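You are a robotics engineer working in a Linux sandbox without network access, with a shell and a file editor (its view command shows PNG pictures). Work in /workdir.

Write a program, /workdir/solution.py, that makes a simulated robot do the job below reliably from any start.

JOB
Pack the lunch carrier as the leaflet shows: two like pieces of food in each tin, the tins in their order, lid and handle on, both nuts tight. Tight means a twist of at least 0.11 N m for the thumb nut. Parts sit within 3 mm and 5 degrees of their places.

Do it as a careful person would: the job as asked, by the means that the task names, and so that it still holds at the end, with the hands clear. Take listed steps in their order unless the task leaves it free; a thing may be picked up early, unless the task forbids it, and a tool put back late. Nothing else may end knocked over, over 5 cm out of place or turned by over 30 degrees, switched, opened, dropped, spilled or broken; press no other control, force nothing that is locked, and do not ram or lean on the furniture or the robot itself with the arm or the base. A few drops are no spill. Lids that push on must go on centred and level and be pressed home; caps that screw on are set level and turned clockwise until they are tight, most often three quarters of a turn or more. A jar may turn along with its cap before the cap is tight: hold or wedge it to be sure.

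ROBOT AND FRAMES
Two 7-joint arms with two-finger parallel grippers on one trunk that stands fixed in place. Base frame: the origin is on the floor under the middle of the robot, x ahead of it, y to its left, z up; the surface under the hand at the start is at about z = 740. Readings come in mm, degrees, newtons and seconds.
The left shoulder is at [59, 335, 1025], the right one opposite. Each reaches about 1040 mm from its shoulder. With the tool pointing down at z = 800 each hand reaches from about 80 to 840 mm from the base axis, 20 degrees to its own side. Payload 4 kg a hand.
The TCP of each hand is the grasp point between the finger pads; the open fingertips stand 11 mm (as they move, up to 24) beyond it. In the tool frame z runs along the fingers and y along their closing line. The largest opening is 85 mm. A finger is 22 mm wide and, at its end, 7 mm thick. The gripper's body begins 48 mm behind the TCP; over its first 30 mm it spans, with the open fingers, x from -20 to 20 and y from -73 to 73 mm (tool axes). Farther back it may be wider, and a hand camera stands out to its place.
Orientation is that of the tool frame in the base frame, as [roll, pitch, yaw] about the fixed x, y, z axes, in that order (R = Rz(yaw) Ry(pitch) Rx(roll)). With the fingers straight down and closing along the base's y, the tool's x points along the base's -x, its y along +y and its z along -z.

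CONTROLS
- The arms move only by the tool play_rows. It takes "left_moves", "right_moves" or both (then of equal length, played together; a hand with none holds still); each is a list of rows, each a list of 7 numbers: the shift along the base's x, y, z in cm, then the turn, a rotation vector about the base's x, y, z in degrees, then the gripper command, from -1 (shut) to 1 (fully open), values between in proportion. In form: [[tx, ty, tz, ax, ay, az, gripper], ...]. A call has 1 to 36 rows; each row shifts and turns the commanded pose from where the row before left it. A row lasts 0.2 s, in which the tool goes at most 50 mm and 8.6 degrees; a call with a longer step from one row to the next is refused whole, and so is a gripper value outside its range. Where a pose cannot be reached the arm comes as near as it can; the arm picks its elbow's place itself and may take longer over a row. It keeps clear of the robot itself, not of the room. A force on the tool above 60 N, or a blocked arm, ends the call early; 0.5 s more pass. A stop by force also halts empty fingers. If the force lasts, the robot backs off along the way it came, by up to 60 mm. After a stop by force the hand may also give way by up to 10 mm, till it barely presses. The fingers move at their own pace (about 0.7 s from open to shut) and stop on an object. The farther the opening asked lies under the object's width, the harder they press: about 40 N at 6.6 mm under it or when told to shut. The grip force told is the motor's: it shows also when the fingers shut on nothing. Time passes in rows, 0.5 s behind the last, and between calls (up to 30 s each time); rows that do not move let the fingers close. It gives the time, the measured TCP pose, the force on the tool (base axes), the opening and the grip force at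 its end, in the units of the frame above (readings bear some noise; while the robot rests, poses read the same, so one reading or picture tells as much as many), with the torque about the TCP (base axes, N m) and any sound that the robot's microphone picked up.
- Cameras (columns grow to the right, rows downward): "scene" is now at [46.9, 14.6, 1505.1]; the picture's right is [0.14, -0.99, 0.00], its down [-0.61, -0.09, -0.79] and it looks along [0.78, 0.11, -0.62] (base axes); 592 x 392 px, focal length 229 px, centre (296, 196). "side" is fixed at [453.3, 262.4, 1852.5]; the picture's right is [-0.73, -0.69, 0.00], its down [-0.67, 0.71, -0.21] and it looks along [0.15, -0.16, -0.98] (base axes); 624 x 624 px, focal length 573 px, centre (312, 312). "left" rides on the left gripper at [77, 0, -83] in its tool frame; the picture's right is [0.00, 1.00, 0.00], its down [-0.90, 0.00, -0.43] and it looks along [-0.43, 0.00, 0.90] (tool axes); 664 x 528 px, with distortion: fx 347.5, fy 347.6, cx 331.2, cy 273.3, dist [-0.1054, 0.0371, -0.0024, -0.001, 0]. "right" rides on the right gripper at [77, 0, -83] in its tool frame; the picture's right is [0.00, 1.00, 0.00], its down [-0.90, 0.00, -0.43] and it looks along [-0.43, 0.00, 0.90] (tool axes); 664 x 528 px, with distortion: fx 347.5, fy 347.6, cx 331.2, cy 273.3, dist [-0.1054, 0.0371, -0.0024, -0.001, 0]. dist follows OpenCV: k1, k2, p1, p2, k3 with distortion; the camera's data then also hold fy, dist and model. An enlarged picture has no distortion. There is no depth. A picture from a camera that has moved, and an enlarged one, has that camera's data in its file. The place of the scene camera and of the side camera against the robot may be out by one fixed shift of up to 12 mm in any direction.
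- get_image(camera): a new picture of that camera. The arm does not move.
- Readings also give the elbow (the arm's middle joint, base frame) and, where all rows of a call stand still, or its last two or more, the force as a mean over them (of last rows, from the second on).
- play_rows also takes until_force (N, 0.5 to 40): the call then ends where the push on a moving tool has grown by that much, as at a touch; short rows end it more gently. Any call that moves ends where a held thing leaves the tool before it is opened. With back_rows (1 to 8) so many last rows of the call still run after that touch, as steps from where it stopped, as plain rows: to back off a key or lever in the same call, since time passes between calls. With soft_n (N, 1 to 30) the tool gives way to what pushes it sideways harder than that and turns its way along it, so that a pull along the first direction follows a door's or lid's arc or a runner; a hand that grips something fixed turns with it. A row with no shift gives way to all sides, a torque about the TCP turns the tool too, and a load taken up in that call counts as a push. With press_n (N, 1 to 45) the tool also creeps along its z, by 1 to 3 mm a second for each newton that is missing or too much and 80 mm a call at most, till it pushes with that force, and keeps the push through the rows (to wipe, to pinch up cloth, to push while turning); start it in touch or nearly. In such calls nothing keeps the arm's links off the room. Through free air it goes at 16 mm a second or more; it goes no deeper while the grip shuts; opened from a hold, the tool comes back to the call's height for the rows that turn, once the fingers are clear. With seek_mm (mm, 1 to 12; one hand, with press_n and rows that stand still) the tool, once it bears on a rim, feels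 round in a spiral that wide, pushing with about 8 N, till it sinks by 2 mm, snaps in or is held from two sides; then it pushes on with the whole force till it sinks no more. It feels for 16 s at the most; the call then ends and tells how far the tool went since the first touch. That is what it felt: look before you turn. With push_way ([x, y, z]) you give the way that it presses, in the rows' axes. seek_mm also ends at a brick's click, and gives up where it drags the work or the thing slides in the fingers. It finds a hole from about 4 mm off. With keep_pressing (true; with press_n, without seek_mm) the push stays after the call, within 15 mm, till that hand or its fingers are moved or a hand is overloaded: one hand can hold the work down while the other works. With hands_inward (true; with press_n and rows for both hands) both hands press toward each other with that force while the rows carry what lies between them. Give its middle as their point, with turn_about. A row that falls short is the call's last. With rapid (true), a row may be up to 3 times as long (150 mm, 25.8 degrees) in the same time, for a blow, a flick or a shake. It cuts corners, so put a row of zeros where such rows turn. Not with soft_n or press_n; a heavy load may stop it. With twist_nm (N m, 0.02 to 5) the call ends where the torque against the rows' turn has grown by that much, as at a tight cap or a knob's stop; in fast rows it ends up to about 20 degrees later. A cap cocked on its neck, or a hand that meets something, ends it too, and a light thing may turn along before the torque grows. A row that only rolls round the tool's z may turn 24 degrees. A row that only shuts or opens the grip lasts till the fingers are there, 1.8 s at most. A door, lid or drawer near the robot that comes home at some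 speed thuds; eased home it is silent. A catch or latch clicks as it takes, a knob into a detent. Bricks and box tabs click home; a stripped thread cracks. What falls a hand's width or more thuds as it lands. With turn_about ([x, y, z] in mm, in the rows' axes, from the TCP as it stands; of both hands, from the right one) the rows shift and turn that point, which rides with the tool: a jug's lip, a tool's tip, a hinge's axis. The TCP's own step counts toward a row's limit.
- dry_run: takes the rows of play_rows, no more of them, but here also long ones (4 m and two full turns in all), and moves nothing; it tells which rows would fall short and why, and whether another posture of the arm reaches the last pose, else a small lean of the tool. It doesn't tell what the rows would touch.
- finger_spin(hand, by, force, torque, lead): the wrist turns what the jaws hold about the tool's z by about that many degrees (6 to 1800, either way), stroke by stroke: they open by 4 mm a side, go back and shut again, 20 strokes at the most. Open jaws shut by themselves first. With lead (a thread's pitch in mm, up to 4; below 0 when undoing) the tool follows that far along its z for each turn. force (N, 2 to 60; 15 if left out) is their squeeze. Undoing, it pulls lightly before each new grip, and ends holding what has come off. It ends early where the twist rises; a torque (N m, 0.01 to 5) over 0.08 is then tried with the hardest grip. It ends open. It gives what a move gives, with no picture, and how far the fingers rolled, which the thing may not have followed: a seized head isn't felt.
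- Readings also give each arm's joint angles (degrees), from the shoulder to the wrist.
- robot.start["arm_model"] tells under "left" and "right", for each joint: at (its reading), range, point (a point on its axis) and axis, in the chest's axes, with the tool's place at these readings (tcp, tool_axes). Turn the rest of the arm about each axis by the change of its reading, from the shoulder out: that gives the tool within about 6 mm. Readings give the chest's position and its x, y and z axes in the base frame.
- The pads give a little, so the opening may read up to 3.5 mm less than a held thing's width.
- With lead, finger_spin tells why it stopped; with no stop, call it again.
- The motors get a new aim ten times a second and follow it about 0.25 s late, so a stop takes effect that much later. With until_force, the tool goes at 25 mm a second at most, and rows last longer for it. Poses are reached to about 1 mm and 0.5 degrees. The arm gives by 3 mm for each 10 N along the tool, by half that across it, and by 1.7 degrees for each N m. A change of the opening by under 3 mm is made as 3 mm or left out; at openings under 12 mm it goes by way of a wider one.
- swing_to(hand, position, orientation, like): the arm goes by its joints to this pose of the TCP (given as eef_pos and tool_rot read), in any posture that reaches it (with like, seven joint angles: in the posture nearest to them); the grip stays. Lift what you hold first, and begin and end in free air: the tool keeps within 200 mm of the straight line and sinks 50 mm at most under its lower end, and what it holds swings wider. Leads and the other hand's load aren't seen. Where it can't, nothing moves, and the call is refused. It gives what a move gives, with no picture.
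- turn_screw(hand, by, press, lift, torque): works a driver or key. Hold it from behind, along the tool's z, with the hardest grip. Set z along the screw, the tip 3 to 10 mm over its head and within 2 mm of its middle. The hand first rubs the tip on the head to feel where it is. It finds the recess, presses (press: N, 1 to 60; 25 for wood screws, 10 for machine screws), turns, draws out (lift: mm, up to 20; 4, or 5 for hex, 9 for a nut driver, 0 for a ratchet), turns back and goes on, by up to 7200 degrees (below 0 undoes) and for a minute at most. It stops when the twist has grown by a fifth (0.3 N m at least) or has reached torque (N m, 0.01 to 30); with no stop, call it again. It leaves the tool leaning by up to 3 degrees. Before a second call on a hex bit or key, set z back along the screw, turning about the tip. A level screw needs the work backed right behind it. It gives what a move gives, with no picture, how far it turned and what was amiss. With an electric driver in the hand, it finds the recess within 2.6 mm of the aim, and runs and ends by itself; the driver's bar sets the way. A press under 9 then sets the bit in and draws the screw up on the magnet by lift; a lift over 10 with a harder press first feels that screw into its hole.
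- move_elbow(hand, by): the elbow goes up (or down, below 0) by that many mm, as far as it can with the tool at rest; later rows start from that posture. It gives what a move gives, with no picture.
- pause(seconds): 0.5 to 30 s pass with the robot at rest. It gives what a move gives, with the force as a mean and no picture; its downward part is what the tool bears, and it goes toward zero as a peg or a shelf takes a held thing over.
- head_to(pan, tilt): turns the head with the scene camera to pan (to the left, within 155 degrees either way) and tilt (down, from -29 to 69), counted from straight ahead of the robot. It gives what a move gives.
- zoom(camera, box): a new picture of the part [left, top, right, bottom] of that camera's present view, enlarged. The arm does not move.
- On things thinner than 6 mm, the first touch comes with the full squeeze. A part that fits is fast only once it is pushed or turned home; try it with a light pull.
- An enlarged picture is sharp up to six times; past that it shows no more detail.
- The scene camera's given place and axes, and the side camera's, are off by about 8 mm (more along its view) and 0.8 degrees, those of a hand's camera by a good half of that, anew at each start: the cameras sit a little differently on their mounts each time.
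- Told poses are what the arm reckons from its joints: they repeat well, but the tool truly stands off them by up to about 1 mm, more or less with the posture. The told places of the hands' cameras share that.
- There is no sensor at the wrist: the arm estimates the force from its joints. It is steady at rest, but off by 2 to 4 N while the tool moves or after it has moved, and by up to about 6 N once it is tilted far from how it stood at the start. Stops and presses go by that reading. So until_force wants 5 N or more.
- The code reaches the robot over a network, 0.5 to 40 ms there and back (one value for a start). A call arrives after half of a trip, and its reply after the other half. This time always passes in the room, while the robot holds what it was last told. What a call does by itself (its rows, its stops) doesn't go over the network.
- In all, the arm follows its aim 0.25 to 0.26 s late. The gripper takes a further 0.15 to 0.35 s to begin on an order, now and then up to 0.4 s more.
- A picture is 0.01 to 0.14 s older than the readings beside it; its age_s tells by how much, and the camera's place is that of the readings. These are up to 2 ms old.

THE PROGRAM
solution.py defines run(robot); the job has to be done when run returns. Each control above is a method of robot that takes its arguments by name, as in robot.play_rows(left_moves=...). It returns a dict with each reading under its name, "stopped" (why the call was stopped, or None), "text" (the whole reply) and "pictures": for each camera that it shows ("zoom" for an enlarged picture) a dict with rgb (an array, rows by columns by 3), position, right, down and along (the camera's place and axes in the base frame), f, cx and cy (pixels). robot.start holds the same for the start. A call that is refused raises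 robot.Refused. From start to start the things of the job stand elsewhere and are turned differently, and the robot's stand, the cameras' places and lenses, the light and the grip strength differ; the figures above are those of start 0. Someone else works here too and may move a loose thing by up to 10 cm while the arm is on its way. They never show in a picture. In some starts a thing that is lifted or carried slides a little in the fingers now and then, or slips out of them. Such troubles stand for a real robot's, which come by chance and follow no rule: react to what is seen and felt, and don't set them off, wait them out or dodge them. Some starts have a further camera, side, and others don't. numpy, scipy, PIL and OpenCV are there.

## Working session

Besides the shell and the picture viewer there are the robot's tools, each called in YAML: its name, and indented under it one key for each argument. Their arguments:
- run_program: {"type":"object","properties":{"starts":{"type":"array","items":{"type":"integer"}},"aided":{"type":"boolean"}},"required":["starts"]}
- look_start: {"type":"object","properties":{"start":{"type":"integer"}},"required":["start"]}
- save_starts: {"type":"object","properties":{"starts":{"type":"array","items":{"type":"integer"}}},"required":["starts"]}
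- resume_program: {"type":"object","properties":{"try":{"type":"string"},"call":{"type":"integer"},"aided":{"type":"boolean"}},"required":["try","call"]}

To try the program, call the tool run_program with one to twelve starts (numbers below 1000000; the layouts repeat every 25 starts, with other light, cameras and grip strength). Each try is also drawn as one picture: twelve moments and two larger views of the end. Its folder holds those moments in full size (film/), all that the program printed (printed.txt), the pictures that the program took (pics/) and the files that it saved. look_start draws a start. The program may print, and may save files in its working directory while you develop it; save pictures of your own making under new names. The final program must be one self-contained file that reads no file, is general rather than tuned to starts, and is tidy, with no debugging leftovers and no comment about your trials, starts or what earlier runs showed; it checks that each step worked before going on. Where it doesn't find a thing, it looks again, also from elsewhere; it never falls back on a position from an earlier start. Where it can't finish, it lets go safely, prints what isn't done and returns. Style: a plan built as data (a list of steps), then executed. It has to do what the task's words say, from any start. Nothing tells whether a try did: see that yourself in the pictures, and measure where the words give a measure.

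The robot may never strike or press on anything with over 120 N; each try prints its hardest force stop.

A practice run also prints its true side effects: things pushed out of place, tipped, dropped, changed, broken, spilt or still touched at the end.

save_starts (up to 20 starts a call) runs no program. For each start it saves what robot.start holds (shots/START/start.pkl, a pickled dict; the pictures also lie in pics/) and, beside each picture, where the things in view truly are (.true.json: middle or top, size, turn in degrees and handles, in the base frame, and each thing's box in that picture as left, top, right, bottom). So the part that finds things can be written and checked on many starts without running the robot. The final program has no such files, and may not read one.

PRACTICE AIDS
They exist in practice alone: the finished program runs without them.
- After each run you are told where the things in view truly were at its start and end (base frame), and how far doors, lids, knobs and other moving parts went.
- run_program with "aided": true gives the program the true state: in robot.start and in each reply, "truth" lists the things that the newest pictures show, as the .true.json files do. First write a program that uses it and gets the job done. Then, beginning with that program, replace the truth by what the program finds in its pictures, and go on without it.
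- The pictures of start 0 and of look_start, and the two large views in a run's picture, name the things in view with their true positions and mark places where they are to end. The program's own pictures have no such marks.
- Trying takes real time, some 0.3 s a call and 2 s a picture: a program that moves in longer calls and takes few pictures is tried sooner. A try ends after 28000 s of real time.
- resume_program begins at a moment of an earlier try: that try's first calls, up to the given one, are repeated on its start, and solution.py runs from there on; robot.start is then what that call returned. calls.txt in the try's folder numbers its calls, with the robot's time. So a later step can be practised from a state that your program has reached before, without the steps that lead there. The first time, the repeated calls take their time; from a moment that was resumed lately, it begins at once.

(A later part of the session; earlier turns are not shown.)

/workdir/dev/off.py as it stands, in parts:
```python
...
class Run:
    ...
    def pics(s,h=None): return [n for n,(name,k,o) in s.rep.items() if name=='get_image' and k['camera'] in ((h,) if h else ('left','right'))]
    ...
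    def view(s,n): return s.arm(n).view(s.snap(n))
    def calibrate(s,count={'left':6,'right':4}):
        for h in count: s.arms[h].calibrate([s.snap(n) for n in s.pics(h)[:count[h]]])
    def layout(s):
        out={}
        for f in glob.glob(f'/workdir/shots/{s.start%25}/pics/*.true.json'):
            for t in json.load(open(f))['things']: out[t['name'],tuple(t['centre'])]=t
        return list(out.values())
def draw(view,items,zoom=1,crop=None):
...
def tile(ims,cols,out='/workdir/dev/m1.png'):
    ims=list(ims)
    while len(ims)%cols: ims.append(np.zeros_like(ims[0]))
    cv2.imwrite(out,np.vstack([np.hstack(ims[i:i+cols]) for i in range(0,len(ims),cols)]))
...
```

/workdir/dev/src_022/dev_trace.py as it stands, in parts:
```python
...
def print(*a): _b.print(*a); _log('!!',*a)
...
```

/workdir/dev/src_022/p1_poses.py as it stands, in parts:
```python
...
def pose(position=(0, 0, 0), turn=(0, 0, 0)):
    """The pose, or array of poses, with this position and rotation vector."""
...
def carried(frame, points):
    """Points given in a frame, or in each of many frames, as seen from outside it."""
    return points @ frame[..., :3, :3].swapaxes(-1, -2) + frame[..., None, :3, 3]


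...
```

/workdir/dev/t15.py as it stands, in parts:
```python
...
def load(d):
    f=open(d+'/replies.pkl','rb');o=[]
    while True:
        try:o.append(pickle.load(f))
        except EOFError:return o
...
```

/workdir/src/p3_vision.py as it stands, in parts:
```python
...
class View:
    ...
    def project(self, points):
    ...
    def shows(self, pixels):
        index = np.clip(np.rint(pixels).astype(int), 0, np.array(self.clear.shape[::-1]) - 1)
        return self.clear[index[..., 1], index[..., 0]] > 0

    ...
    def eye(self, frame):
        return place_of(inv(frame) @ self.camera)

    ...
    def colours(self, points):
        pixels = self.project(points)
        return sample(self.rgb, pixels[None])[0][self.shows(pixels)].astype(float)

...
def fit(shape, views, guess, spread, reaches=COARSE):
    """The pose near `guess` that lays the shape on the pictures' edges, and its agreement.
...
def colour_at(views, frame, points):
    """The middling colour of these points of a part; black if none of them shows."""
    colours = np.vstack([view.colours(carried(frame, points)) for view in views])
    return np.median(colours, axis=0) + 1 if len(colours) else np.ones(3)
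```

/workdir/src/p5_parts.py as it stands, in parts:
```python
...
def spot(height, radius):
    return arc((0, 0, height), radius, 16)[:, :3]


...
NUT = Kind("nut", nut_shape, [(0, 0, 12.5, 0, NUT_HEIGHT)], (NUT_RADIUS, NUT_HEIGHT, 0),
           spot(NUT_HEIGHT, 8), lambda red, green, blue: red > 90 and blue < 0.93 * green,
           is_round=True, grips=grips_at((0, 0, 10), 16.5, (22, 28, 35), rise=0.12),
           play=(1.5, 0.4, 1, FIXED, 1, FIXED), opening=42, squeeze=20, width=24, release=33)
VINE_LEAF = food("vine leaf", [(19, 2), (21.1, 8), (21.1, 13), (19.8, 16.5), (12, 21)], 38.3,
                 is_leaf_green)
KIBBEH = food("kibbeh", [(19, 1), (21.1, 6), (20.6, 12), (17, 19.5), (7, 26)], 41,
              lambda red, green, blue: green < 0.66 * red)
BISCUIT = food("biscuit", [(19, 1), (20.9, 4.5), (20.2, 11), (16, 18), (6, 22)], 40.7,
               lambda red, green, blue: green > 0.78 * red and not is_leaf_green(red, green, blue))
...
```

```bash
cd /workdir; for x in "021_start3 53" "022_start0 481" "023_start11 56" "022_start12 183" "021_start0 93"; do set -- $x; echo "--- $1"; grep -B5 -A1 "^  #$2 " runs/$1/log.txt | cut -c1-170; done
```

```text
--- 021_start3
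     follow <lambd v1 q0.96 [579.9   6.8 744. ] y-1.7 t0.0 d[-0.9 -0.2  0.1][-0.  0. -0.] | err [-1.1 -0.2  0.5] yaw 77.3 ttilt 0
  #49 l 98.0 n11 [594.6 263.8 811.6] [-180.     0.    -0.3] [1.4 0.6 0.3] Tz 0.07 g 42.0 0.0 j7 -24.6  
     approach nut_sh v1 q0.89 [595.3 263.9 740.6] y-0.0 t0.0 d[ 0.7 -0.1  0.4][ 0.  0. -0.] | err [0.3 0.9 0.6] yaw 7.0 ttilt 0
  #51 l 101.0 n12 [595.5 263.6 767. ] [-180.     0.     0.2] [0.  0.1 1.7] Tz 0.2 g 42.0 0.1 j7 -26.9 {'until_force': 7} 
  #52 l 102.9 n2 [595.4 263.7 767. ] [-180.     0.     0.2] [-0.1  0.4  1.9] Tz 0.2 g 24.8 20.4 j7 -26.8  
  #53 l 104.4 n4 [596.2 263.6 792.7] [-180.    -0.1    0.2] [-0.1 -0.2 -1.3] Tz 0.3 g 19.6 0.1 j7 -26.0  ['stopped in row 4 (left hand): the held thing left the tool; the
!! draw the carrier near: the left arm stopped in row 4 (left hand): the held thing left the tool; the commanded pose is now the measured one
--- 022_start0
  #477 l 754.5 n12 [700.3 336.7 767.6] [179.9 -21.9   0. ] [ 0.7  2.1 -0.6] Tz -0.1 g 42.5 0.1 j7 57.9 {'until_force': 7} 
  #478 l 756.3 n2 [700.2 336.6 767.6] [179.9 -21.9   0. ] [ 0.5  2.5 -0.2] Tz -0.12 g 24.6 19.2 j7 57.9  
  #479 l 757.6 n4 [700.  336.4 792.9] [179.9 -21.9   0. ] [ 1.8  2.7 -0.7] Tz -0.12 g 24.6 19.0 j7 56.7  
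     look nut_sh v1 q0.76 [706.  336.4 765.6] y-180.0 t0.3 d[-0.2  0.   0.3][-0.  -0.2 -0. ] | err [ 0.  -0.6  0.6] yaw -58.0 ttilt 0
     look nut_sh v1 q0.78 [706.3 336.4 767.4] y-180.0 t1.0 d[-0.1  0.  -0.3][-0.   0.1  0. ] | err [ 0.4 -0.6  2.4] yaw -58.0 ttilt 0
  #481 l 760.5 n19 [641.8 195.6 999.8] [-179.8  -20.7   16.6] [ 0.9  1.  -1.4] Tz 0.05 g 20.3 0.1 j7 12.7  ['heard: thud', 'stopped in row 11 (left hand): the held thing 
!! pack the nut: the left arm stopped in row 11 (left hand): the held thing left the tool; the commanded pose is now the measured one
--- 023_start11
  #52 l 97.0 n12 [595.6 143.6 768.7] [179.9 -21.8 -15. ] [ 0.  -0.9 -0.1] Tz -0.12 g 41.9 0.1 j7 -43.9 {'until_force': 7} 
  #53 l 98.9 n2 [595.6 143.7 768.8] [179.9 -21.8 -15. ] [ 0.  -1.   0.1] Tz -0.11 g 24.8 17.1 j7 -43.9  
  #54 l 100.2 n4 [595.6 143.9 793.6] [179.9 -21.8 -14.9] [ 2.5  1.1 -2.4] Tz -0.28 g 24.8 17.3 j7 -41.6  
     look nut_sh v1 q0.76 [601.4 142.3 765.1] y165.0 t0.2 d[-0.2  0.1  0.3][-0.  -0.2 -0. ] | err [-0.6 -0.7  0.1] yaw -42.0 ttilt 1
     look nut_sh v1 q0.78 [602.8 141.9 768.3] y165.0 t1.3 d[ 0.3  0.1 -0.4][-0.   0.3  0. ] | err [ 0.7 -1.1  3.3] yaw -42.0 ttilt 1
  #56 l 101.8 n16 [595.9 143.7 918.4] [179.9 -22.  -15. ] [1.9 0.9 0.3] Tz -0.15 g 20.1 0.0 j7 -30.6  ['heard: thud', 'stopped in row 5 (left hand): the held thing left t
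!! draw the carrier near: the left arm stopped in row 5 (left hand): the held thing left the tool; the commanded pose is now the measured one
--- 022_start12
  #179 l 318.9 n2 [ 664.2 -100.5  768.4] [-179.9  -11.6  -30. ] [ 0.1 -0.2 -0.9] Tz 0.08 g 56.7 0.0 j7 -11.9  
  #180 l 320.2 n2 [ 664.3 -100.5  768.9] [-179.9  -11.6  -30. ] [ 0.  -0.2 -1.1] Tz 0.05 g 41.5 1.5 j7 -11.9  
  #181 l 321.5 n4 [ 664.4 -100.4  793.9] [-179.9  -11.6  -30. ] [-0.3 -0.6 -1.9] Tz -0.02 g 41.5 1.8 j7 -11.6  
     look <lambd v1 q0.86 [ 668.9 -103.   768.9] y150.0 t0.0 d[ 0.  -0.   1.1][ 0.  0. -0.] | err [-0.1  0.   0.4] yaw 77.0 ttilt 0
     look <lambd v1 q0.87 [ 668.7 -102.9  769.3] y150.0 t0.0 d[ 0.  -0.   0.6][ 0.  0. -0.] | err [-0.3  0.1  0.8] yaw 77.0 ttilt 0
  #183 l 325.2 n19 [546.7 164.1 987.7] [177.9  -2.  -19. ] [ 0.  -0.6 -0.8] Tz 0.04 g 40.9 0.1 j7 -2.9  ['heard: thud, thud', 'stopped in row 16 (left hand): the held thi
!! pack the kibbeh: the left arm stopped in row 16 (left hand): the held thing left the tool; the commanded pose is now the measured one
--- 021_start0
     look <lambd v1 q0.82 [641.1 -94.1 767.5] y0.4 t12.1 d[ 0.2 -0.3  0.1][0. 0. 0.] | err [-2.   0.8 -2.2] yaw -29.6 ttilt 0
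  #91 l 174.8 n18 [550.7 123.  931. ] [177.  -13.7 -53.1] [ 0.7  0.8 -0.1] Tz -0.05 g 40.6 0.7 j7 13.6  
     look <lambd v1 q0.90 [551.  120.  906.5] y-23.5 t5.4 d[ 0.  -0.2  0.2][0. 0. 0.] | err [-1.1  0.6 -1.6] yaw -30.5 ttilt 8
     follow shape v1 q0.75 [609.   92.6 740.4] y66.6 t0.0 d[ 0.3 -0.5  0.4][ 0.   0.  -0.5] | err [-1.  -0.4  0.4] yaw -0.4 ttilt 0
     follow nut_sh v1 q0.94 [669.1 250.1 740.3] y14.9 t0.0 d[0.7 0.1 0.1][ 0. -0. -0.] | err [0.1 0.1 0.3] yaw 17.9 ttilt 0
  #93 l 177.3 n9 [581.1 107.1 821.1] [177.5 -14.  -53.7] [-0.1  0.1 -1.2] Tz -0.15 g 40.2 0.1 j7 10.0  ['stopped in row 9 (left hand): the held thing left the tool; the c
!! pack the vine leaf: the left arm stopped in row 9 (left hand): the held thing left the tool; the commanded pose is now the measured one
```

```bash
cd /workdir; grep -h '^colour' runs/02[45]_*/log.txt | sort | uniq | head -40; cat dev/off.py; ls runs/023_start11/pics | head -50 | tr '\n' ' '; grep -n "ttilt" runs/022_start0/log.txt | grep nut_sh | sed -n '8,16p' | cut -c1-170
```

```text
colour vine leaf [119.  116.5  77.5]
colour vine leaf [148.  145.  108.5]
colour vine leaf [159.  155.  114.5]
"""offline access to recorded runs"""
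import sys, os, glob, pickle, json, time
src=''.join(open(f).read() for f in sorted(glob.glob('/workdir/src/p[0-9]_*.py')))
exec(compile(src,'sol','exec'))
np.set_printoptions(precision=2,suppress=True,linewidth=220)
class Run:
    def __init__(s,d):
        s.d=d if d.startswith('/') else '/workdir/runs/'+d; s.rep={}; s.read={}
        f=open(s.d+'/replies.pkl','rb'); last=None
        while True:
            try: n,name,k,o=pickle.load(f)
            except Exception: break
            if 'left_eef_pos' in o: last=o
            s.rep[n]=(name,k,o); s.read[n]=last
        s.link=type('L',(),{})(); s.arms={h:Arm(s.link,h) for h in('left','right')}
        fs=sorted((f for f in glob.glob(s.d+'/pics/*.png') if not os.path.basename(f).startswith('000')),key=lambda f:int(os.path.basename(f).split('_')[0])); s.file=dict(zip([n for n in s.rep if n and s.rep[n][2]['pictures']],fs))
        s.start=int(s.d.split('start')[-1])
    def pics(s,h=None): return [n for n,(name,k,o) in s.rep.items() if name=='get_image' and k['camera'] in ((h,) if h else ('left','right'))]
    def reply(s,n):
        name,k,o=s.rep[n]; o=dict(o); o['pictures']={c:dict(p,rgb=cv2.imread(s.file[n])[...,::-1].copy()) for c,p in o['pictures'].items()} if n else {}
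        return o
    def arm(s,n): return s.arms[s.rep[n][1]['camera']]
    def snap(s,n):
        s.link.readings=s.read[n]; s.link.call=lambda *a,**k: s.reply(n); return s.arm(n).snap()
    def view(s,n): return s.arm(n).view(s.snap(n))
    def calibrate(s,count={'left':6,'right':4}):
        for h in count: s.arms[h].calibrate([s.snap(n) for n in s.pics(h)[:count[h]]])
    def layout(s):
        out={}
        for f in glob.glob(f'/workdir/shots/{s.start%25}/pics/*.true.json'):
            for t in json.load(open(f))['things']: out[t['name'],tuple(t['centre'])]=t
        return list(out.values())
def draw(view,items,zoom=1,crop=None):
    im=view.rgb[...,::-1].copy(); im[view.clear==0]=im[view.clear==0]*0.7+(50,0,0)
    im=cv2.resize(im,None,fx=zoom,fy=zoom,interpolation=cv2.INTER_CUBIC)
    for shape,T,*c in items:
        e=shape(view.eye(T)); uv=view.project(carried(T,e[:,:3]))
        for a in uv[view.shows(uv)]: cv2.circle(im,tuple(np.round(((a+.5)*zoom-.5)*8).astype(int)),8,c[0] if c else (0,255,0),-1,cv2.LINE_AA,3)
    if crop is not None:
        u,v=((view.project(np.array(crop[0],float))+.5)*zoom).astype(int); w=crop[1]; im=cv2.copyMakeBorder(im,w,w,w,w,cv2.BORDER_CONSTANT)[v:v+2*w,u:u+2*w]
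    return im
def tile(ims,cols,out='/workdir/dev/m1.png'):
    ims=list(ims)
    while len(ims)%cols: ims.append(np.zeros_like(ims[0]))
    cv2.imwrite(out,np.vstack([np.hstack(ims[i:i+cols]) for i in range(0,len(ims),cols)]))
def show(T): return f'{place_of(T)} yaw {yaw_of(T):.1f} tilt {tilt_of(T):.1f}'
000_left.json 000_left.png 000_right.json 000_right.png 000_scene.json 000_scene.png 000_side.json 000_side.png 008_right.json 008_right.png 010_right.json 010_right.png 013_right.json 013_right.png 015_right.json 015_right.png 019_left.json 019_left.png 021_left.json 021_left.png 024_left.json 024_left.png 026_left.json 026_left.png 028_left.json 028_left.png 031_left.json 031_left.png 034_left.json 034_left.png 036_left.json 036_left.png 041_left.json 041_left.png 044_left.json 044_left.png 046_left.json 046_left.png 048_left.json 048_left.png 051_left.json 051_left.png 054_left.json 054_left.png 057_left.json 057_left.png 061_left.json 061_left.png 063_left.json 063_left.png 67:     look nut_sh v1 q0.77 [669.9 250.2 759.5] y164.9 t0.1 d[-0.1  0.   0.3][-0.  -0.1 -0. ] | err [-0.1 -0.8  0.5] yaw -13.1 ttilt 1
68:     look nut_sh v1 q0.77 [669.4 250.4 759.3] y164.9 t2.0 d[-0.1  0.   0.1][-0. -0. -0.] | err [-0.3 -0.7  0.3] yaw -13.1 ttilt 1
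74:     follow nut_sh v1 q0.96 [670.9 249.7 740. ] y164.8 t0.0 d[0.3 0.  0. ][-0. -0. -0.] | err [-0.1 -0.3  0. ] yaw -14.2 ttilt 0
84:     follow nut_sh v1 q0.93 [706.  336.1 740. ] y-0.0 t0.0 d[-0.3 -0.4  0. ][ 0. -0. -0.] | err [-0.  -1.9  0. ] yaw -57.0 ttilt 0
87:     follow nut_sh v1 q0.95 [671.  249.4 740. ] y164.8 t0.0 d[-0.2  0.3  0. ][-0. -0. -0.] | err [ 0.  -0.6  0. ] yaw -14.2 ttilt 0
88:     follow nut_sh v1 q0.93 [706.2 336.4 740. ] y-0.0 t0.0 d[0.3 0.3 0. ][ 0.  0. -0.] | err [ 0.2 -1.6  0. ] yaw -57.0 ttilt 0
98:     follow nut_sh v1 q0.28 [670.7 249.4 740. ] y164.8 t0.0 d[0.3 0.  0. ][-0.  0. -0.] | err [-0.3 -0.6  0. ] yaw -14.2 ttilt 0
120:     follow nut_sh v1 q0.96 [671.4 250.4 740. ] y164.8 t0.0 d[-0.1  0.4  0. ][-0. -0. -0.] | err [0.4 0.4 0. ] yaw -14.2 ttilt 0
153:     follow nut_sh v1 q0.96 [671.2 250.2 740. ] y164.8 t0.0 d[0.1 0.2 0. ][-0. -0. -0.] | err [0.2 0.2 0. ] yaw -14.2 ttilt 0
```

```bash
cd /workdir; export OMP_NUM_THREADS=1; cat > dev/t16.py <<'EOF'
exec(open('dev/off.py').read())
ims=[]
for run,after,word in (('023_start11',56,'nut'),('022_start12',183,'kibbeh'),('022_start0',481,'nut')):
    r=Run(run); r.calibrate(); k=0
    for n in r.pics():
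        if n<after: continue
        ts=[t for t in r.rep[n][2].get('truth',[]) if word in t['name'] and (t['tilt']>10 or run=='022_start0')]
        if not ts: continue
        t=ts[-1]; v=r.view(n)
        if not v.shows(v.project(np.array(t['centre'],float))): continue
        if k==0: print(run,n,t)
        ims.append(draw(v,[],3,(t['centre'],130))); k+=1
        if k==4: break
    while len(ims)%4: ims.append(ims[0]*0)
tile(ims,4)
EOF
python3 dev/t16.py | cut -c1-500
```

```text
023_start11 58 {'name': 'thumb nut', 'centre': [621.0, 149.0, 752.0], 'size': [25.0, 25.0, 16.0], 'yaw': 108.0, 'tilt': 90, 'foot_top_z': [735.0, 768.0]}
022_start12 185 {'name': 'kibbeh dome', 'centre': [521.0, 123.0, 758.0], 'size': [43.0, 43.0, 27.0], 'yaw': -45.0, 'tilt': 106, 'foot_top_z': [728.0, 788.0]}
```

View /workdir/dev/m1.png

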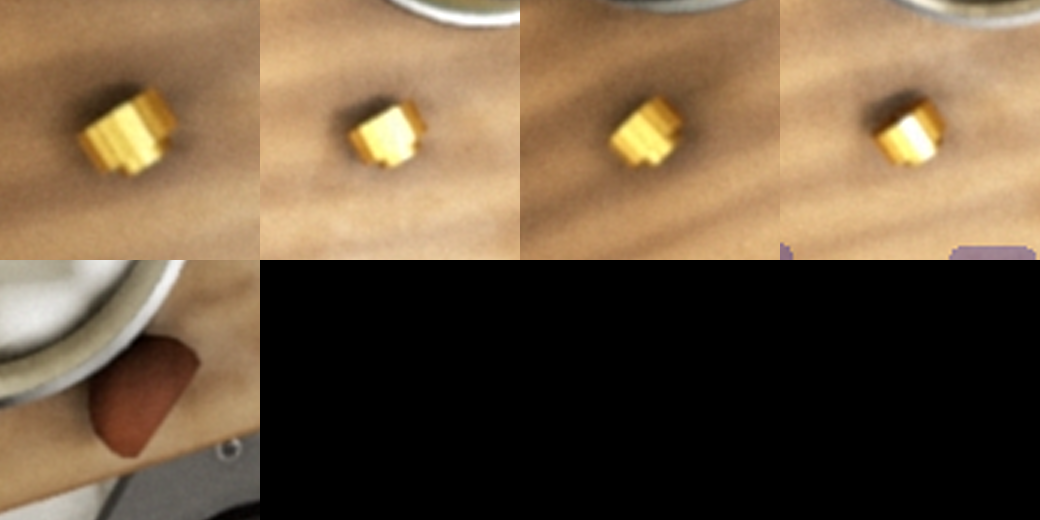

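```bash
cd /workdir; export OMP_NUM_THREADS=1; nproc; cat > dev/t17.py <<'EOF'
exec(open('dev/off.py').read())
from multiprocessing import Pool
def work(d):
    out=[]
    try:
        r=Run(d); r.calibrate()
    except Exception as e: return out
    lay=None
    for n in r.pics()[:130]:
        ts=r.rep[n][2].get('truth')
        if ts is None:
            try: ts=lay=lay or r.layout()
            except Exception: return out
        v=None
        for t in ts:
            k={'stuffed vine leaf':VINE_LEAF,'kibbeh dome':KIBBEH,'semolina biscuit':BISCUIT,'thumb nut':NUT}.get(t['name'])
            if k is None or t['tilt']>5 or t['centre'][2]>762: continue
            v=v or r.view(n)
            T=pose(np.array(t['centre'],float)-(0,0,t['size'][2]/2))
            if not v.shows(v.project(carried(T,spot(10,k.radius)))).all(): continue
            f,q=fit(k.shape,[v],T,k.standing)
            if q<0.7: continue
            tab=np.median(v.colours(carried(T,spot(0,38))),axis=0) 
            out.append((r.start,r.rep[n][1]['camera'],k.name,*colour_at([v],f,k.probe),norm(v.eye(T))))
    return out
ds=[d for d in sorted(glob.glob('/workdir/runs/02[1-8]_start*')+glob.glob('/workdir/runs/00[1-9]_start[234][02468]'))]
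with Pool(8) as p: R=sum(p.map(work,ds),[])
pickle.dump(R,open('dev/colours.pkl','wb'))
for nm in('vine leaf','kibbeh','biscuit','nut'):
    A=np.array([x[3:] for x in R if x[2]==nm]); print(nm,len(A),len({x[0] for x in R if x[2]==nm}))
    for lab,val in(('g/r',A[:,1]/A[:,0]),('b/r',A[:,2]/A[:,0]),('b/g',A[:,2]/A[:,1]),('r',A[:,0])): print('  ',lab,np.percentile(val,[0,0.5,5,50,95,99.5,100]))
EOF
time python3 dev/t17.py
```

```text
1
vine leaf 1527 15
   g/r [0.55 0.97 0.99 1.08 1.16 1.2  1.29]
   b/r [0.34 0.41 0.57 0.68 0.81 0.89 1.38]
   b/g [0.33 0.4  0.53 0.63 0.76 0.81 1.22]
   r [  8.    39.58  71.5  120.   163.85 181.18 194.5 ]
kibbeh 1788 15
   g/r [0.39 0.43 0.47 0.52 0.55 0.61 0.66]
   b/r [0.15 0.18 0.24 0.32 0.35 0.42 0.45]
   b/g [0.36 0.41 0.51 0.61 0.66 0.7  0.73]
   r [ 48.5   58.44  86.   128.5  166.   189.1  198.  ]
biscuit 1926 15
   g/r [0.73 0.75 0.84 0.92 0.97 1.   1.01]
   b/r [0.4  0.43 0.54 0.72 0.81 0.9  0.95]
   b/g [0.54 0.57 0.64 0.78 0.85 0.9  0.95]
   r [107.5 120.  169.  221.  255.5 256.  256. ]
nut 2094 15
   g/r [0.63 0.7  0.76 0.87 1.   1.01 1.04]
   b/r [0.15 0.23 0.27 0.41 0.82 0.99 1.01]
   b/g [0.22 0.33 0.36 0.47 0.83 0.97 1.  ]
   r [ 91.   141.59 168.5  221.   256.   256.   256.  ]
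real	1m19.013s
user	2m28.708s
sys	0m7.199s
```

```bash
cd /workdir; export OMP_NUM_THREADS=1; cat > dev/t18.py <<'EOF'
"""things that moved while no hand was near"""
exec(open('dev/off.py').read())
for d in sorted(sum([glob.glob(f'/workdir/runs/{a}_start*') for a in sys.argv[1:]],[])):
    r=Run(d); lay=r.layout(); touched=[]; done=set()
    for n in r.rep:
        o=r.rep[n][2]
        if 'left_eef_pos' in o:
            for h in('left','right'):
                if o[h+'_eef_pos'][2]<830 and o[h+'_finger_force']>0.7: touched.append(o[h+'_eef_pos'][:2])
        if not o.get('pictures'): continue
        for t in o.get('truth') or []:
            if t['foot_top_z'][0]>746 or 'leaflet' in t['name']: continue
            c=np.array(t['centre']); same=[u for u in lay if u['name']==t['name']]
            if not same: continue
            u=min(same,key=lambda u:norm(np.array(u['centre'])-c)); e=norm(np.array(u['centre'])-c)
            key=(u['name'],tuple(u['centre']))
            if e>8 and key not in done and not any(norm(np.array(p)-w['centre'][:2])<75 for p in touched for w in same):
                done.add(key); print(os.path.basename(d),n,r.read[n]['time_s'],t['name'],u['centre'],'->',c,round(e),'yaw',u['yaw'],t['yaw'])
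EOF
python3 dev/t18.py 021 022 023 024 025 027 028 | cut -c1-200 | head -30; python3 - <<'EOF'
import pickle,numpy as np
R=pickle.load(open('/workdir/dev/colours.pkl','rb'))
V=np.array([x[3:6] for x in R if x[2]=='vine leaf']);B=np.array([x[3:6] for x in R if x[2]=='biscuit'])
for k in (600,900,1200,1600,2400):
    f=lambda A:A[:,1]/A[:,0]-A[:,0]/k
    print(k,np.percentile(f(V),[0.1,0.3,1]).round(3),np.percentile(f(B),[99,99.7,100]).round(3))
EOF
```

```text
021_start12 31 63.5 green tin [609.0, 394.0, 760.0] -> [615. 450. 760.] 56 yaw -92.0 -94.0
022_start19 29 63.0 green tin [540.0, 354.0, 760.0] -> [570. 429. 760.] 81 yaw -88.0 -87.0
023_start5 102 186.8 red tin [694.0, 558.0, 760.0] -> [684. 613. 760.] 56 yaw 95.0 93.0
600 [0.537 0.679 0.692] [0.647 0.672 0.703]
900 [0.616 0.775 0.791] [0.763 0.781 0.8  ]
1200 [0.655 0.824 0.838] [0.821 0.837 0.849]
1600 [0.685 0.86  0.873] [0.865 0.876 0.885]
2400 [0.714 0.897 0.908] [0.908 0.918 0.924]
```

```bash
cd /workdir; ls; wc -l src/*; cat build.sh; cat src/p0* src/p1* src/p2*
```

```text
build.sh
dev
pics
runs
shots
solution.py
src
start0
   29 src/dev_rec.py
   10 src/dev_survey.py
   30 src/dev_trace.py
   23 src/p0_head.py
   79 src/p1_poses.py
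  165 src/p2_shapes.py
  187 src/p3_vision.py
  198 src/p4_arm.py
  332 src/p5_parts.py
  180 src/p6_plan.py
  490 src/p7_job.py
 1723 total
#!/bin/bash
# build.sh [final | N]: N = number of plan steps to run, with tracing
cd /workdir
python3 - "$1" <<'PY'
import sys,glob
parts=[open(f).read().strip('\n') for f in sorted(glob.glob('src/p[0-9]_*.py'))]
s='\n\n\n'.join(parts)+'\n'
if sys.argv[1]!='final': s+=open('src/dev_rec.py').read()+f'_LAST={sys.argv[1] or 99}\n'+open('src/dev_trace.py').read()
open('solution.py','w').write(s)
PY
python3 -m py_compile solution.py; rm -rf __pycache__
"""Packs the three-tier lunch carrier as its leaflet shows.

The hand cameras are calibrated against the robot's own fingers and every part is found by
fitting a model of its edges to their pictures. The job is a list of steps (`PLAN`); each step
looks before it acts, checks its result and is tried again if that is not right.
Lengths are in mm, angles in degrees and forces in N. A pose is a 4 x 4 matrix.
"""
from contextlib import suppress
from dataclasses import dataclass
from itertools import product
from typing import Callable

import cv2
import numpy as np
from numpy.linalg import inv, norm
from scipy.spatial import Delaunay, cKDTree
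from scipy.spatial.transform import Rotation


class Trouble(Exception):
    """A step did not go as it should."""


# ---------------------------------------------------------------------------------- poses

def pose(position=(0, 0, 0), turn=(0, 0, 0)):
    """The pose, or array of poses, with this position and rotation vector."""
    position, turn = np.broadcast_arrays(np.asarray(position, float), np.asarray(turn, float))
    rotations = Rotation.from_rotvec(np.radians(turn).reshape(-1, 3)).as_matrix()
    result = np.zeros(position.shape[:-1] + (4, 4))
    result[..., :3, :3] = rotations.reshape(position.shape[:-1] + (3, 3))
    result[..., :3, 3] = position
    result[..., 3, 3] = 1
    return result


def spin(angles):
    """Turns about z."""
    return pose(turn=np.multiply.outer(angles, [0, 0, 1]))


def grid(x=0, y=0, z=0, roll=0, pitch=0, yaw=0):
    """One pose for each combination of these shifts and turns."""
    steps = np.stack(np.meshgrid(x, y, z, roll, pitch, yaw), -1).reshape(-1, 6)
    return pose(steps[:, :3], steps[:, 3:])


def place_of(frame):
    return frame[..., :3, 3]


def turn_of(frame):
    return Rotation.from_matrix(frame[..., :3, :3]).as_rotvec(degrees=True)


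def bearing(vector):
    return np.degrees(np.arctan2(vector[..., 1], vector[..., 0]))


def yaw_of(frame):
    return bearing(frame[..., :3, 0])


def tilt_of(frame):
    return np.degrees(np.arccos(np.minimum(np.abs(frame[..., 2, 2]), 1)))


def wrap(angle, period=360):
    return (angle + period / 2) % period - period / 2


def apart(one, other):
    """The distance between two poses in the ground plan."""
    return norm((place_of(one) - place_of(other))[..., :2], axis=-1)


def carried(frame, points):
    """Points given in a frame, or in each of many frames, as seen from outside it."""
    return points @ frame[..., :3, :3].swapaxes(-1, -2) + frame[..., None, :3, 3]


def raised(frame, height):
    return pose((0, 0, height)) @ frame


def turned(frame, turn, about=None):
    """The pose after a turn in base axes about a point, by default its own origin."""
    about = place_of(frame) if about is None else about
    return pose(about, turn) @ pose(-about) @ frame


def levelled(frame, height=None):
    """The pose set upright, and at this height if one is given."""
    x, y, z = place_of(frame)
    return pose((x, y, z if height is None else height), (0, 0, yaw_of(frame)))


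def pointing(position, yaw, tilt=0):
    """A tool pose: fingers down, then tilted about their closing line toward the camera."""
    return pose(position) @ spin(yaw) @ pose(turn=(0, 180 + tilt, 0))


# ---------------------------------------------------------------------------------- shapes
# A shape lists the edges that show from `eye`, in the part's own frame (origin under its
# middle, x through the rods). A row is: point, tangent, outward normal and shade, which is
# 1 where it is brighter outward, -1 where it is darker and 0 where it may be either.

TABLE = 740
ROD_X, ROD_TOP = 75, 146.5
FRAME_TOP = 7
TIN_RADIUS, TIN_HEIGHT, TIN_FLOOR, EAR_UNDERSIDE = 60.1, 40, 4, 28
LID_SPIGOT, LID_FACE = 6, 10
HANDLE_FOOT, BAR_HEIGHT = 4, 52
NUT_RADIUS, NUT_HEIGHT = 12.4, 16
PLATTER_FLOOR, PLATTER_RIM = 4, 12
SIDES = (1, -1)


def arc(centre, radius, count, shade=0, middle=0, sweep=360):
    angles = np.radians(middle + sweep * ((np.arange(count) + 0.5) / count - 0.5))
    outward = np.c_[np.cos(angles), np.sin(angles), np.zeros(count)]
    return np.c_[centre + radius * outward, np.cross((0, 0, 1), outward), outward,
                 np.full(count, shade)]


def segment(start, end, outward, count, shade=0):
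    along = np.subtract(end, start)
    points = start + np.outer((np.arange(count) + 0.5) / count, along)
    return np.c_[points, np.tile([*along / norm(along), *outward, shade], (count, 1))]


def flanks(eye, start, end, radii, count, shade=0):
    """The two sides of a round bar."""
    axis = np.subtract(end, start) / norm(np.subtract(end, start))
    across = np.cross(axis, eye - start)
    across /= norm(across)
    return np.vstack([segment(start + side * radii[0] * across, end + side * radii[1] * across,
                              side * across, count, shade) for side in SIDES])


def contour(eye, profile, count):
    """The outline of a convex turned body with this (radius, height) profile."""
    radii, heights = np.transpose(profile)
    sight = eye - (0, 0, heights.mean())
    across = np.cross(sight, (0.01, 0.02, 1))
    up = np.cross(across, sight)
    ring = arc((0, 0, 0), 1, count)
    outward = np.outer(ring[:, 0], across / norm(across)) + np.outer(ring[:, 1], up / norm(up))
    flat = norm(outward[:, :2], axis=1, keepdims=True)
    widest = np.argmax(flat * radii + outward[:, 2:] * heights, axis=1)
    points = np.c_[outward[:, :2] / flat * radii[widest, None], heights[widest]]
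    return np.c_[points, np.cross(sight / norm(sight), outward), outward, np.zeros(count)]


def near_side(edges, eye):
    return edges[np.sum(edges[:, 6:9] * (eye - edges[:, :3]), axis=1) > 0]


def far_side(edges, eye):
    return edges[np.sum(edges[:, 6:9] * (eye - edges[:, :3]), axis=1) <= 0]


def unhidden(edges, eye, solids):
    """The edges that no upright cylinder (x, y, radius, bottom, top) hides from above."""
    for x, y, radius, bottom, top in solids:
        points, sight = edges[:, :3], eye - edges[:, :3]
        nearest = np.sum(((x, y) - points[:, :2]) * sight[:, :2], axis=1)
        nearest /= np.sum(sight[:, :2] ** 2, axis=1) + 1e-9
        low, high = ((level - points[:, 2]) / sight[:, 2] for level in (bottom, top))
        share = np.clip(nearest, np.maximum(low, 0), high)[:, None]
        miss = norm(points[:, :2] + share * sight[:, :2] - (x, y), axis=1)
        edges = edges[(miss > radius + 1) | (high <= 0)]
    return edges


def lifted(shape, eye, height):
    edges = shape(eye - (0, 0, height))
    edges[:, 2] += height
    return edges


def pads_shape(_eye):
    """The grey strips of the open and the shut pads and the open ones' faces, in the tool frame."""
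    edges = []
    for side, (face, tip) in product(SIDES, ((42.45, 10.4), (-1.5, 23.5))):
        inner, outer, root, half = face + 2.2, face + 7.3, tip - 36.3, 10.4
        near, far = side * (inner + 0.8), side * (outer - 0.8)
        edges += [
            segment((half, side * inner, root + 1), (half, side * inner, tip - 6),
                    (0, -side, 0), 20, -1),
            segment((half, side * outer, root + 1), (half, side * outer, tip - 14),
                    (0, side, 0), 16, -1),
            segment((half, near, root), (half, far, root), (0, 0, -1), 8, -1),
            segment((half, near, tip - 1.95), (half, far, tip - 1.95), (0, 0, 1), 8)]
        if face > 0:
            edges += [
                segment((-half, side * face, root + 2), (-half, side * face, tip - 6),
                        (-1, 0, 0), 20, 1),
                segment((-6, side * face, tip), (6, side * face, tip), (0, 0, 1), 10, 1)]
    return np.vstack(edges)


def tin_shape(eye):
    top, under_rim = (0, 0, TIN_HEIGHT), (0, 0, TIN_HEIGHT - 2)
    ears = [arc((side * ROD_X, 0, 32), *ring) for side in SIDES
            for ring in ((9.55, 18, 0, 90 - 90 * side, 220), (4.1, 12))]
    return np.vstack([
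        far_side(arc(top, TIN_RADIUS, 80, 1), eye),
        near_side(arc(top, 57.1, 80, -1), eye), far_side(arc(under_rim, 57.1, 80, -1), eye),
        *[segment((-48, 1.5 * side, 33), (48, 1.5 * side, 33), (0, side, 0), 16, -1)
          for side in SIDES],
        unhidden(np.vstack(ears), eye, [(0, 0, TIN_RADIUS, 0, TIN_HEIGHT)])])


def rod_shape(eye, side, bottom):
    """A rod from this height up."""
    x = side * ROD_X
    count = int(np.clip((ROD_TOP - bottom) / 3, 8, 20))
    return np.vstack([flanks(eye, (x, 0, bottom), (x, 0, ROD_TOP - 1.5), (2.9, 2.9), count),
                      far_side(arc((x, 0, ROD_TOP), 2.1, 10), eye)])


def frame_shape(eye):
    disc = arc((0, 0, FRAME_TOP - 0.7), 62.5, 90)
    edges = [disc[np.abs(disc[:, 1]) > 12]]
    for side in SIDES:
        edges += [segment((84 * side, -8, 5), (84 * side, 8, 5), (side, 0, 0), 6),
                  rod_shape(eye, side, 25)]
        edges += [segment((65 * side, 10.6 * edge, 5), (82 * side, 10.6 * edge, 5),
                          (0, edge, 0), 6) for edge in SIDES]
    return np.vstack(edges)


def lid_shape(eye):
    rim = unhidden(arc((0, 0, LID_FACE - 0.8), 60, 90), eye, [(0, 0, 11, LID_FACE, 29)])
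    return np.vstack([rim, far_side(arc((0, 0, 27.7), 11.1, 24, 1), eye)])


HANDLE_GRIP = [(x, 0, 11, 42 if abs(x) < 30 else HANDLE_FOOT, 62) for x in range(-30, 31, 10)]


def handle_shape(eye):
    feet, upper = [], []
    for side in SIDES:
        ring = (side * ROD_X, 0, HANDLE_FOOT)
        feet += [arc(ring, 12.55, 24, 0, 90 - 90 * side, 210), arc(ring, 4.05, 12)]
        upper += [flanks(eye, (0, 0, BAR_HEIGHT), (24 * side, 0, BAR_HEIGHT), (9.35, 7.95), 6)]
        for edge in SIDES:
            feet.append(segment((40 * side, 14.85 * edge, HANDLE_FOOT),
                                (65 * side, 14.85 * edge, HANDLE_FOOT), (0, edge, 0), 10))
            x = side * (35.35 + 1.2 * edge)
            upper.append(segment((x, -10, 61.8), (x, 10, 61.8), (side * edge, 0, 0), 7))
            if side * eye[0] > 50:
                upper.append(segment((36.5 * side, 10.7 * edge, 12),
                                     (36.5 * side, 10.7 * edge, 58), (0, edge, 0), 8))
    return np.vstack([unhidden(np.vstack(feet), eye, HANDLE_GRIP), *upper])


def nut_shape(eye):
    top = (0, 0, NUT_HEIGHT)
    return np.vstack([arc(top, NUT_RADIUS, 48), arc(top, 3.25, 16, 1)])


def food_shape(profile):
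    return lambda eye: contour(eye, profile, 60)
```

```bash
cd /workdir; cat src/p3*
```

```text
# ---------------------------------------------------------------------------------- vision

COARSE, FINE = (3, 2, 1.2, 0.8, 0.8), (2, 1.2, 0.8, 0.8)  # a fit's reach, round by round

# Colour axes in which the table's grain is faint and any change of hue is strong.
COLOUR_AXES = np.array([[0.47, 0.32, 0.19], [-0.70, 0.10, 1.32], [-0.62, 1.26, -0.62]], np.float32)


def sample(image, pixels):
    pixels = pixels.astype(np.float32)
    return cv2.remap(image, pixels[..., 0], pixels[..., 1], cv2.INTER_LINEAR,
                     borderMode=cv2.BORDER_REPLICATE)


def edge_field(image, blur):
    """For each pixel a vector at twice the angle of its edge, of length 1 at a clear edge."""
    smooth = cv2.GaussianBlur(image, (0, 0), blur)
    dx, dy = (cv2.Sobel(smooth, cv2.CV_32F, *order, scale=blur / 8) for order in ((1, 0), (0, 1)))
    xx, yy, xy = (np.einsum("ijk,ijk->ij", a, b) for a, b in ((dx, dx), (dy, dy), (dx, dy)))
    return np.dstack([xx - yy, 2 * xy]) / (xx + yy + 16)[..., None]


def doubled(normals):
    x, y = normals[..., 0], normals[..., 1]
    return np.stack([x * x - y * y, 2 * x * y], -1)


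class View:
    """A picture, the poses of its camera and tool, and which of its pixels are not covered."""

    def __init__(self, picture, camera, tool):
        self.picture, self.camera, self.tool = picture, camera, tool
        self.rgb = picture["rgb"]
        self.image = cv2.GaussianBlur(cv2.transform(np.float32(self.rgb), COLOUR_AXES), (0, 0), 0.8)
        self.clear = np.zeros(self.rgb.shape[:2], np.uint8)
        self.clear[4:-4, 4:-4] = 1
        self.fields = {}

    def project(self, points):
        local = (points - place_of(self.camera)) @ self.camera[:3, :3]
        depth = np.maximum(local[..., 2], 1)
        x, y = (np.clip(local[..., axis] / depth, -1.6, 1.6) for axis in (0, 1))
        k1, k2, p1, p2, k3 = self.picture["dist"]
        rr = x * x + y * y
        gain = 1 + rr * (k1 + rr * (k2 + rr * k3))
        u = x * gain + 2 * p1 * x * y + p2 * (rr + 2 * x * x)
        v = y * gain + p1 * (rr + 2 * y * y) + 2 * p2 * x * y
        return np.stack([self.picture["cx"] - 0.5 + self.picture["f"] * u,
                         self.picture["cy"] - 0.5 + self.picture["fy"] * v], -1)

    def shows(self, pixels):
        index = np.clip(np.rint(pixels).astype(int), 0, np.array(self.clear.shape[::-1]) - 1)
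        return self.clear[index[..., 1], index[..., 0]] > 0

    def cover(self, hulls):
        """Leaves out what lies behind these convex bodies, each given by its corners."""
        for corners in hulls:
            outline = cv2.convexHull(np.int32(np.rint(self.project(corners))))
            cv2.fillConvexPoly(self.clear, outline, 0)
            cv2.polylines(self.clear, [outline], True, 0, 5)
        return self

    def eye(self, frame):
        return place_of(inv(frame) @ self.camera)

    def scale(self, frame):
        """Pixels for each mm near this frame."""
        return self.picture["f"] / max(norm(self.eye(frame)) * 0.9, 60)

    def colours(self, points):
        pixels = self.project(points)
        return sample(self.rgb, pixels[None])[0][self.shows(pixels)].astype(float)

    def trace(self, frames, edges):
        """Where the edges fall in the picture, and their normals there."""
        pixels = self.project(carried(frames, edges[:, :3]))
        along = self.project(carried(frames, edges[:, :3] + 0.1 * edges[:, 3:6])) - pixels
        return pixels, along[..., ::-1] * (1, -1) / (norm(along, axis=-1, keepdims=True) + 1e-9)

    def support(self, frames, edges, slack):
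        """For each frame: the evidence for the edges within `slack` mm, and how many show."""
        blur = float(np.clip(round(0.7 * slack * self.scale(frames[0])), 1, 5))
        if blur not in self.fields:
            self.fields[blur] = edge_field(self.image, blur)
        pixels, normals = self.trace(frames, edges)
        shown = self.shows(pixels)
        evidence = np.sum(sample(self.fields[blur], pixels) * doubled(normals), axis=-1)
        return np.sum(evidence * shown, axis=-1), np.sum(shown, axis=-1)

    def match(self, frame, edges, reach):
        """How far each edge must move to meet one in the picture, and how the pose moves it."""
        pixels, normals = self.trace(frame, edges)
        outward = self.project(carried(frame, edges[:, :3] + 0.1 * edges[:, 6:9])) - pixels
        normals *= np.where(np.sum(outward * normals, axis=1) < 0, -1, 1)[:, None]
        steps = np.arange(-reach - 1, reach + 1.01, 0.5)
        line = pixels[:, None] + steps[:, None] * normals[:, None]
        sideways = (normals[:, ::-1] * (1, -1))[:, None]
        profile = sum(sample(self.image, line + k * sideways) for k in (-1, 0, 1)) / 3
        slope, steps = profile[:, 2:] - profile[:, :-2], steps[2:-2]
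        strength = norm(slope, axis=2)
        before, here, after = strength[:, :-2], strength[:, 1:-1], strength[:, 2:]
        peak = (here >= before) & (here >= after) & (slope[:, 1:-1, 0] * edges[:, 9:] >= 0)
        merit = peak * np.minimum(here, 20 if reach < 6 else 60) * np.exp(-(steps / reach) ** 2)
        best = np.arange(len(edges)), np.argmax(merit, axis=1)
        bend = np.minimum(before[best] - 2 * here[best] + after[best], -1e-6)
        offsets = steps[best[1]] + 0.25 * (before[best] - after[best]) / bend
        nudges = pose(0.01 * np.eye(6)[:, :3], 0.01 * np.eye(6)[:, 3:])
        moved = self.project(carried(frame @ nudges, edges[:, :3])) - pixels
        found = self.shows(pixels) & (merit[best] > 0) & (here[best] > 2.5)
        return offsets[found], np.sum(moved * normals, axis=-1).T[found] / 0.01


def agreement(shape, views, frames, slack=0.5):
    """For each pose, the share of the shape's edges that the pictures bear out."""
    evidence = shown = 0
    for view in views:
        more, count = view.support(frames, shape(view.eye(frames[len(frames) // 2])), slack)
        evidence, shown = evidence + more, shown + count
    return evidence / np.maximum(shown, max(20, 0.7 * np.max(shown)))


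def best_of(shape, views, frames, slack):
    return frames[np.argmax(agreement(shape, views, frames, slack))]


def fit(shape, views, guess, spread, reaches=COARSE):
    """The pose near `guess` that lays the shape on the pictures' edges, and its agreement.

    `spread` is how far the guess may be out, along and about its own three axes.
    """
    frame, stiffness = guess, np.diag(1 / np.square(spread))
    for reach in reaches:
        pixels = [max(2, reach * view.scale(frame)) for view in views]
        matches = [view.match(frame, shape(view.eye(frame)), span)
                   for view, span in zip(views, pixels)]
        offsets, slopes = (np.concatenate(part) for part in zip(*matches))
        drift = inv(guess) @ frame
        drift = np.r_[place_of(drift), turn_of(drift)]
        step = np.zeros(6)
        for tolerance in max(pixels) / np.array([1, 2, 3, 4, 4]):
            weights = 0.25 / (1 + ((offsets - slopes @ step) / tolerance) ** 2)
            step = np.linalg.solve(slopes.T * weights @ slopes + stiffness,
                                   slopes.T * weights @ offsets - stiffness @ drift)
        frame = frame @ pose(step[:3], step[3:])
    return frame, agreement(shape, views, frame[None])[0]


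def settle(shape, views, guess, spread):
    """Like `fit`, but from the best of many poses over the spread's x, y and yaw."""
    x, y, yaw = (step * np.arange(-int(spread[axis]), int(spread[axis]) + 1)
                 for axis, step in ((0, 1.5), (1, 1.5), (5, 1.5)))
    start = best_of(shape, views, guess @ grid(x, y, yaw=yaw), 0.7)
    return fit(shape, views, start, spread, FINE)


def ground_plan(region, height, cell):
    """Points on a level grid over the region (x from, x to, y from, y to)."""
    x, y = np.meshgrid(np.arange(*region[:2], cell), np.arange(*region[2:], cell))
    return np.dstack([x, y, np.full(x.shape, height)])


def find_rings(views, region, height, radius, count, cell=1.5):
    """The middles of the most likely level circles of this radius at this height."""
    points = ground_plan(np.add(region, np.multiply(radius, (-1, 1, -1, 1))), height, cell)
    evidence = seen = 0
    for view in views:
        pixels = view.project(points)
        shown = view.shows(pixels)
        evidence = evidence + edge_field(sample(view.image, pixels), 0.8) * shown[..., None]
        seen = seen + shown
    evidence = np.float32(evidence / np.maximum(seen, 1)[..., None])
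    half = int(radius / cell) + 3
    spokes = np.dstack(np.meshgrid(*[cell * np.arange(-half, half + 1)] * 2))
    distance = norm(spokes, axis=2, keepdims=True) + 1e-9
    template = np.exp(-((distance - radius) / cell) ** 2) * doubled(spokes / distance)
    votes = sum(cv2.filter2D(evidence[..., k], -1, np.float32(template[..., k]),
                             borderType=cv2.BORDER_CONSTANT) for k in (0, 1))
    peaks = (votes >= cv2.dilate(votes, np.ones((15, 15), np.uint8))) & (votes > 0)
    return points[peaks][np.argsort(-votes[peaks])[:count]]


def colour_at(views, frame, points):
    """The middling colour of these points of a part; black if none of them shows."""
    colours = np.vstack([view.colours(carried(frame, points)) for view in views])
    return np.median(colours, axis=0) + 1 if len(colours) else np.ones(3)
```

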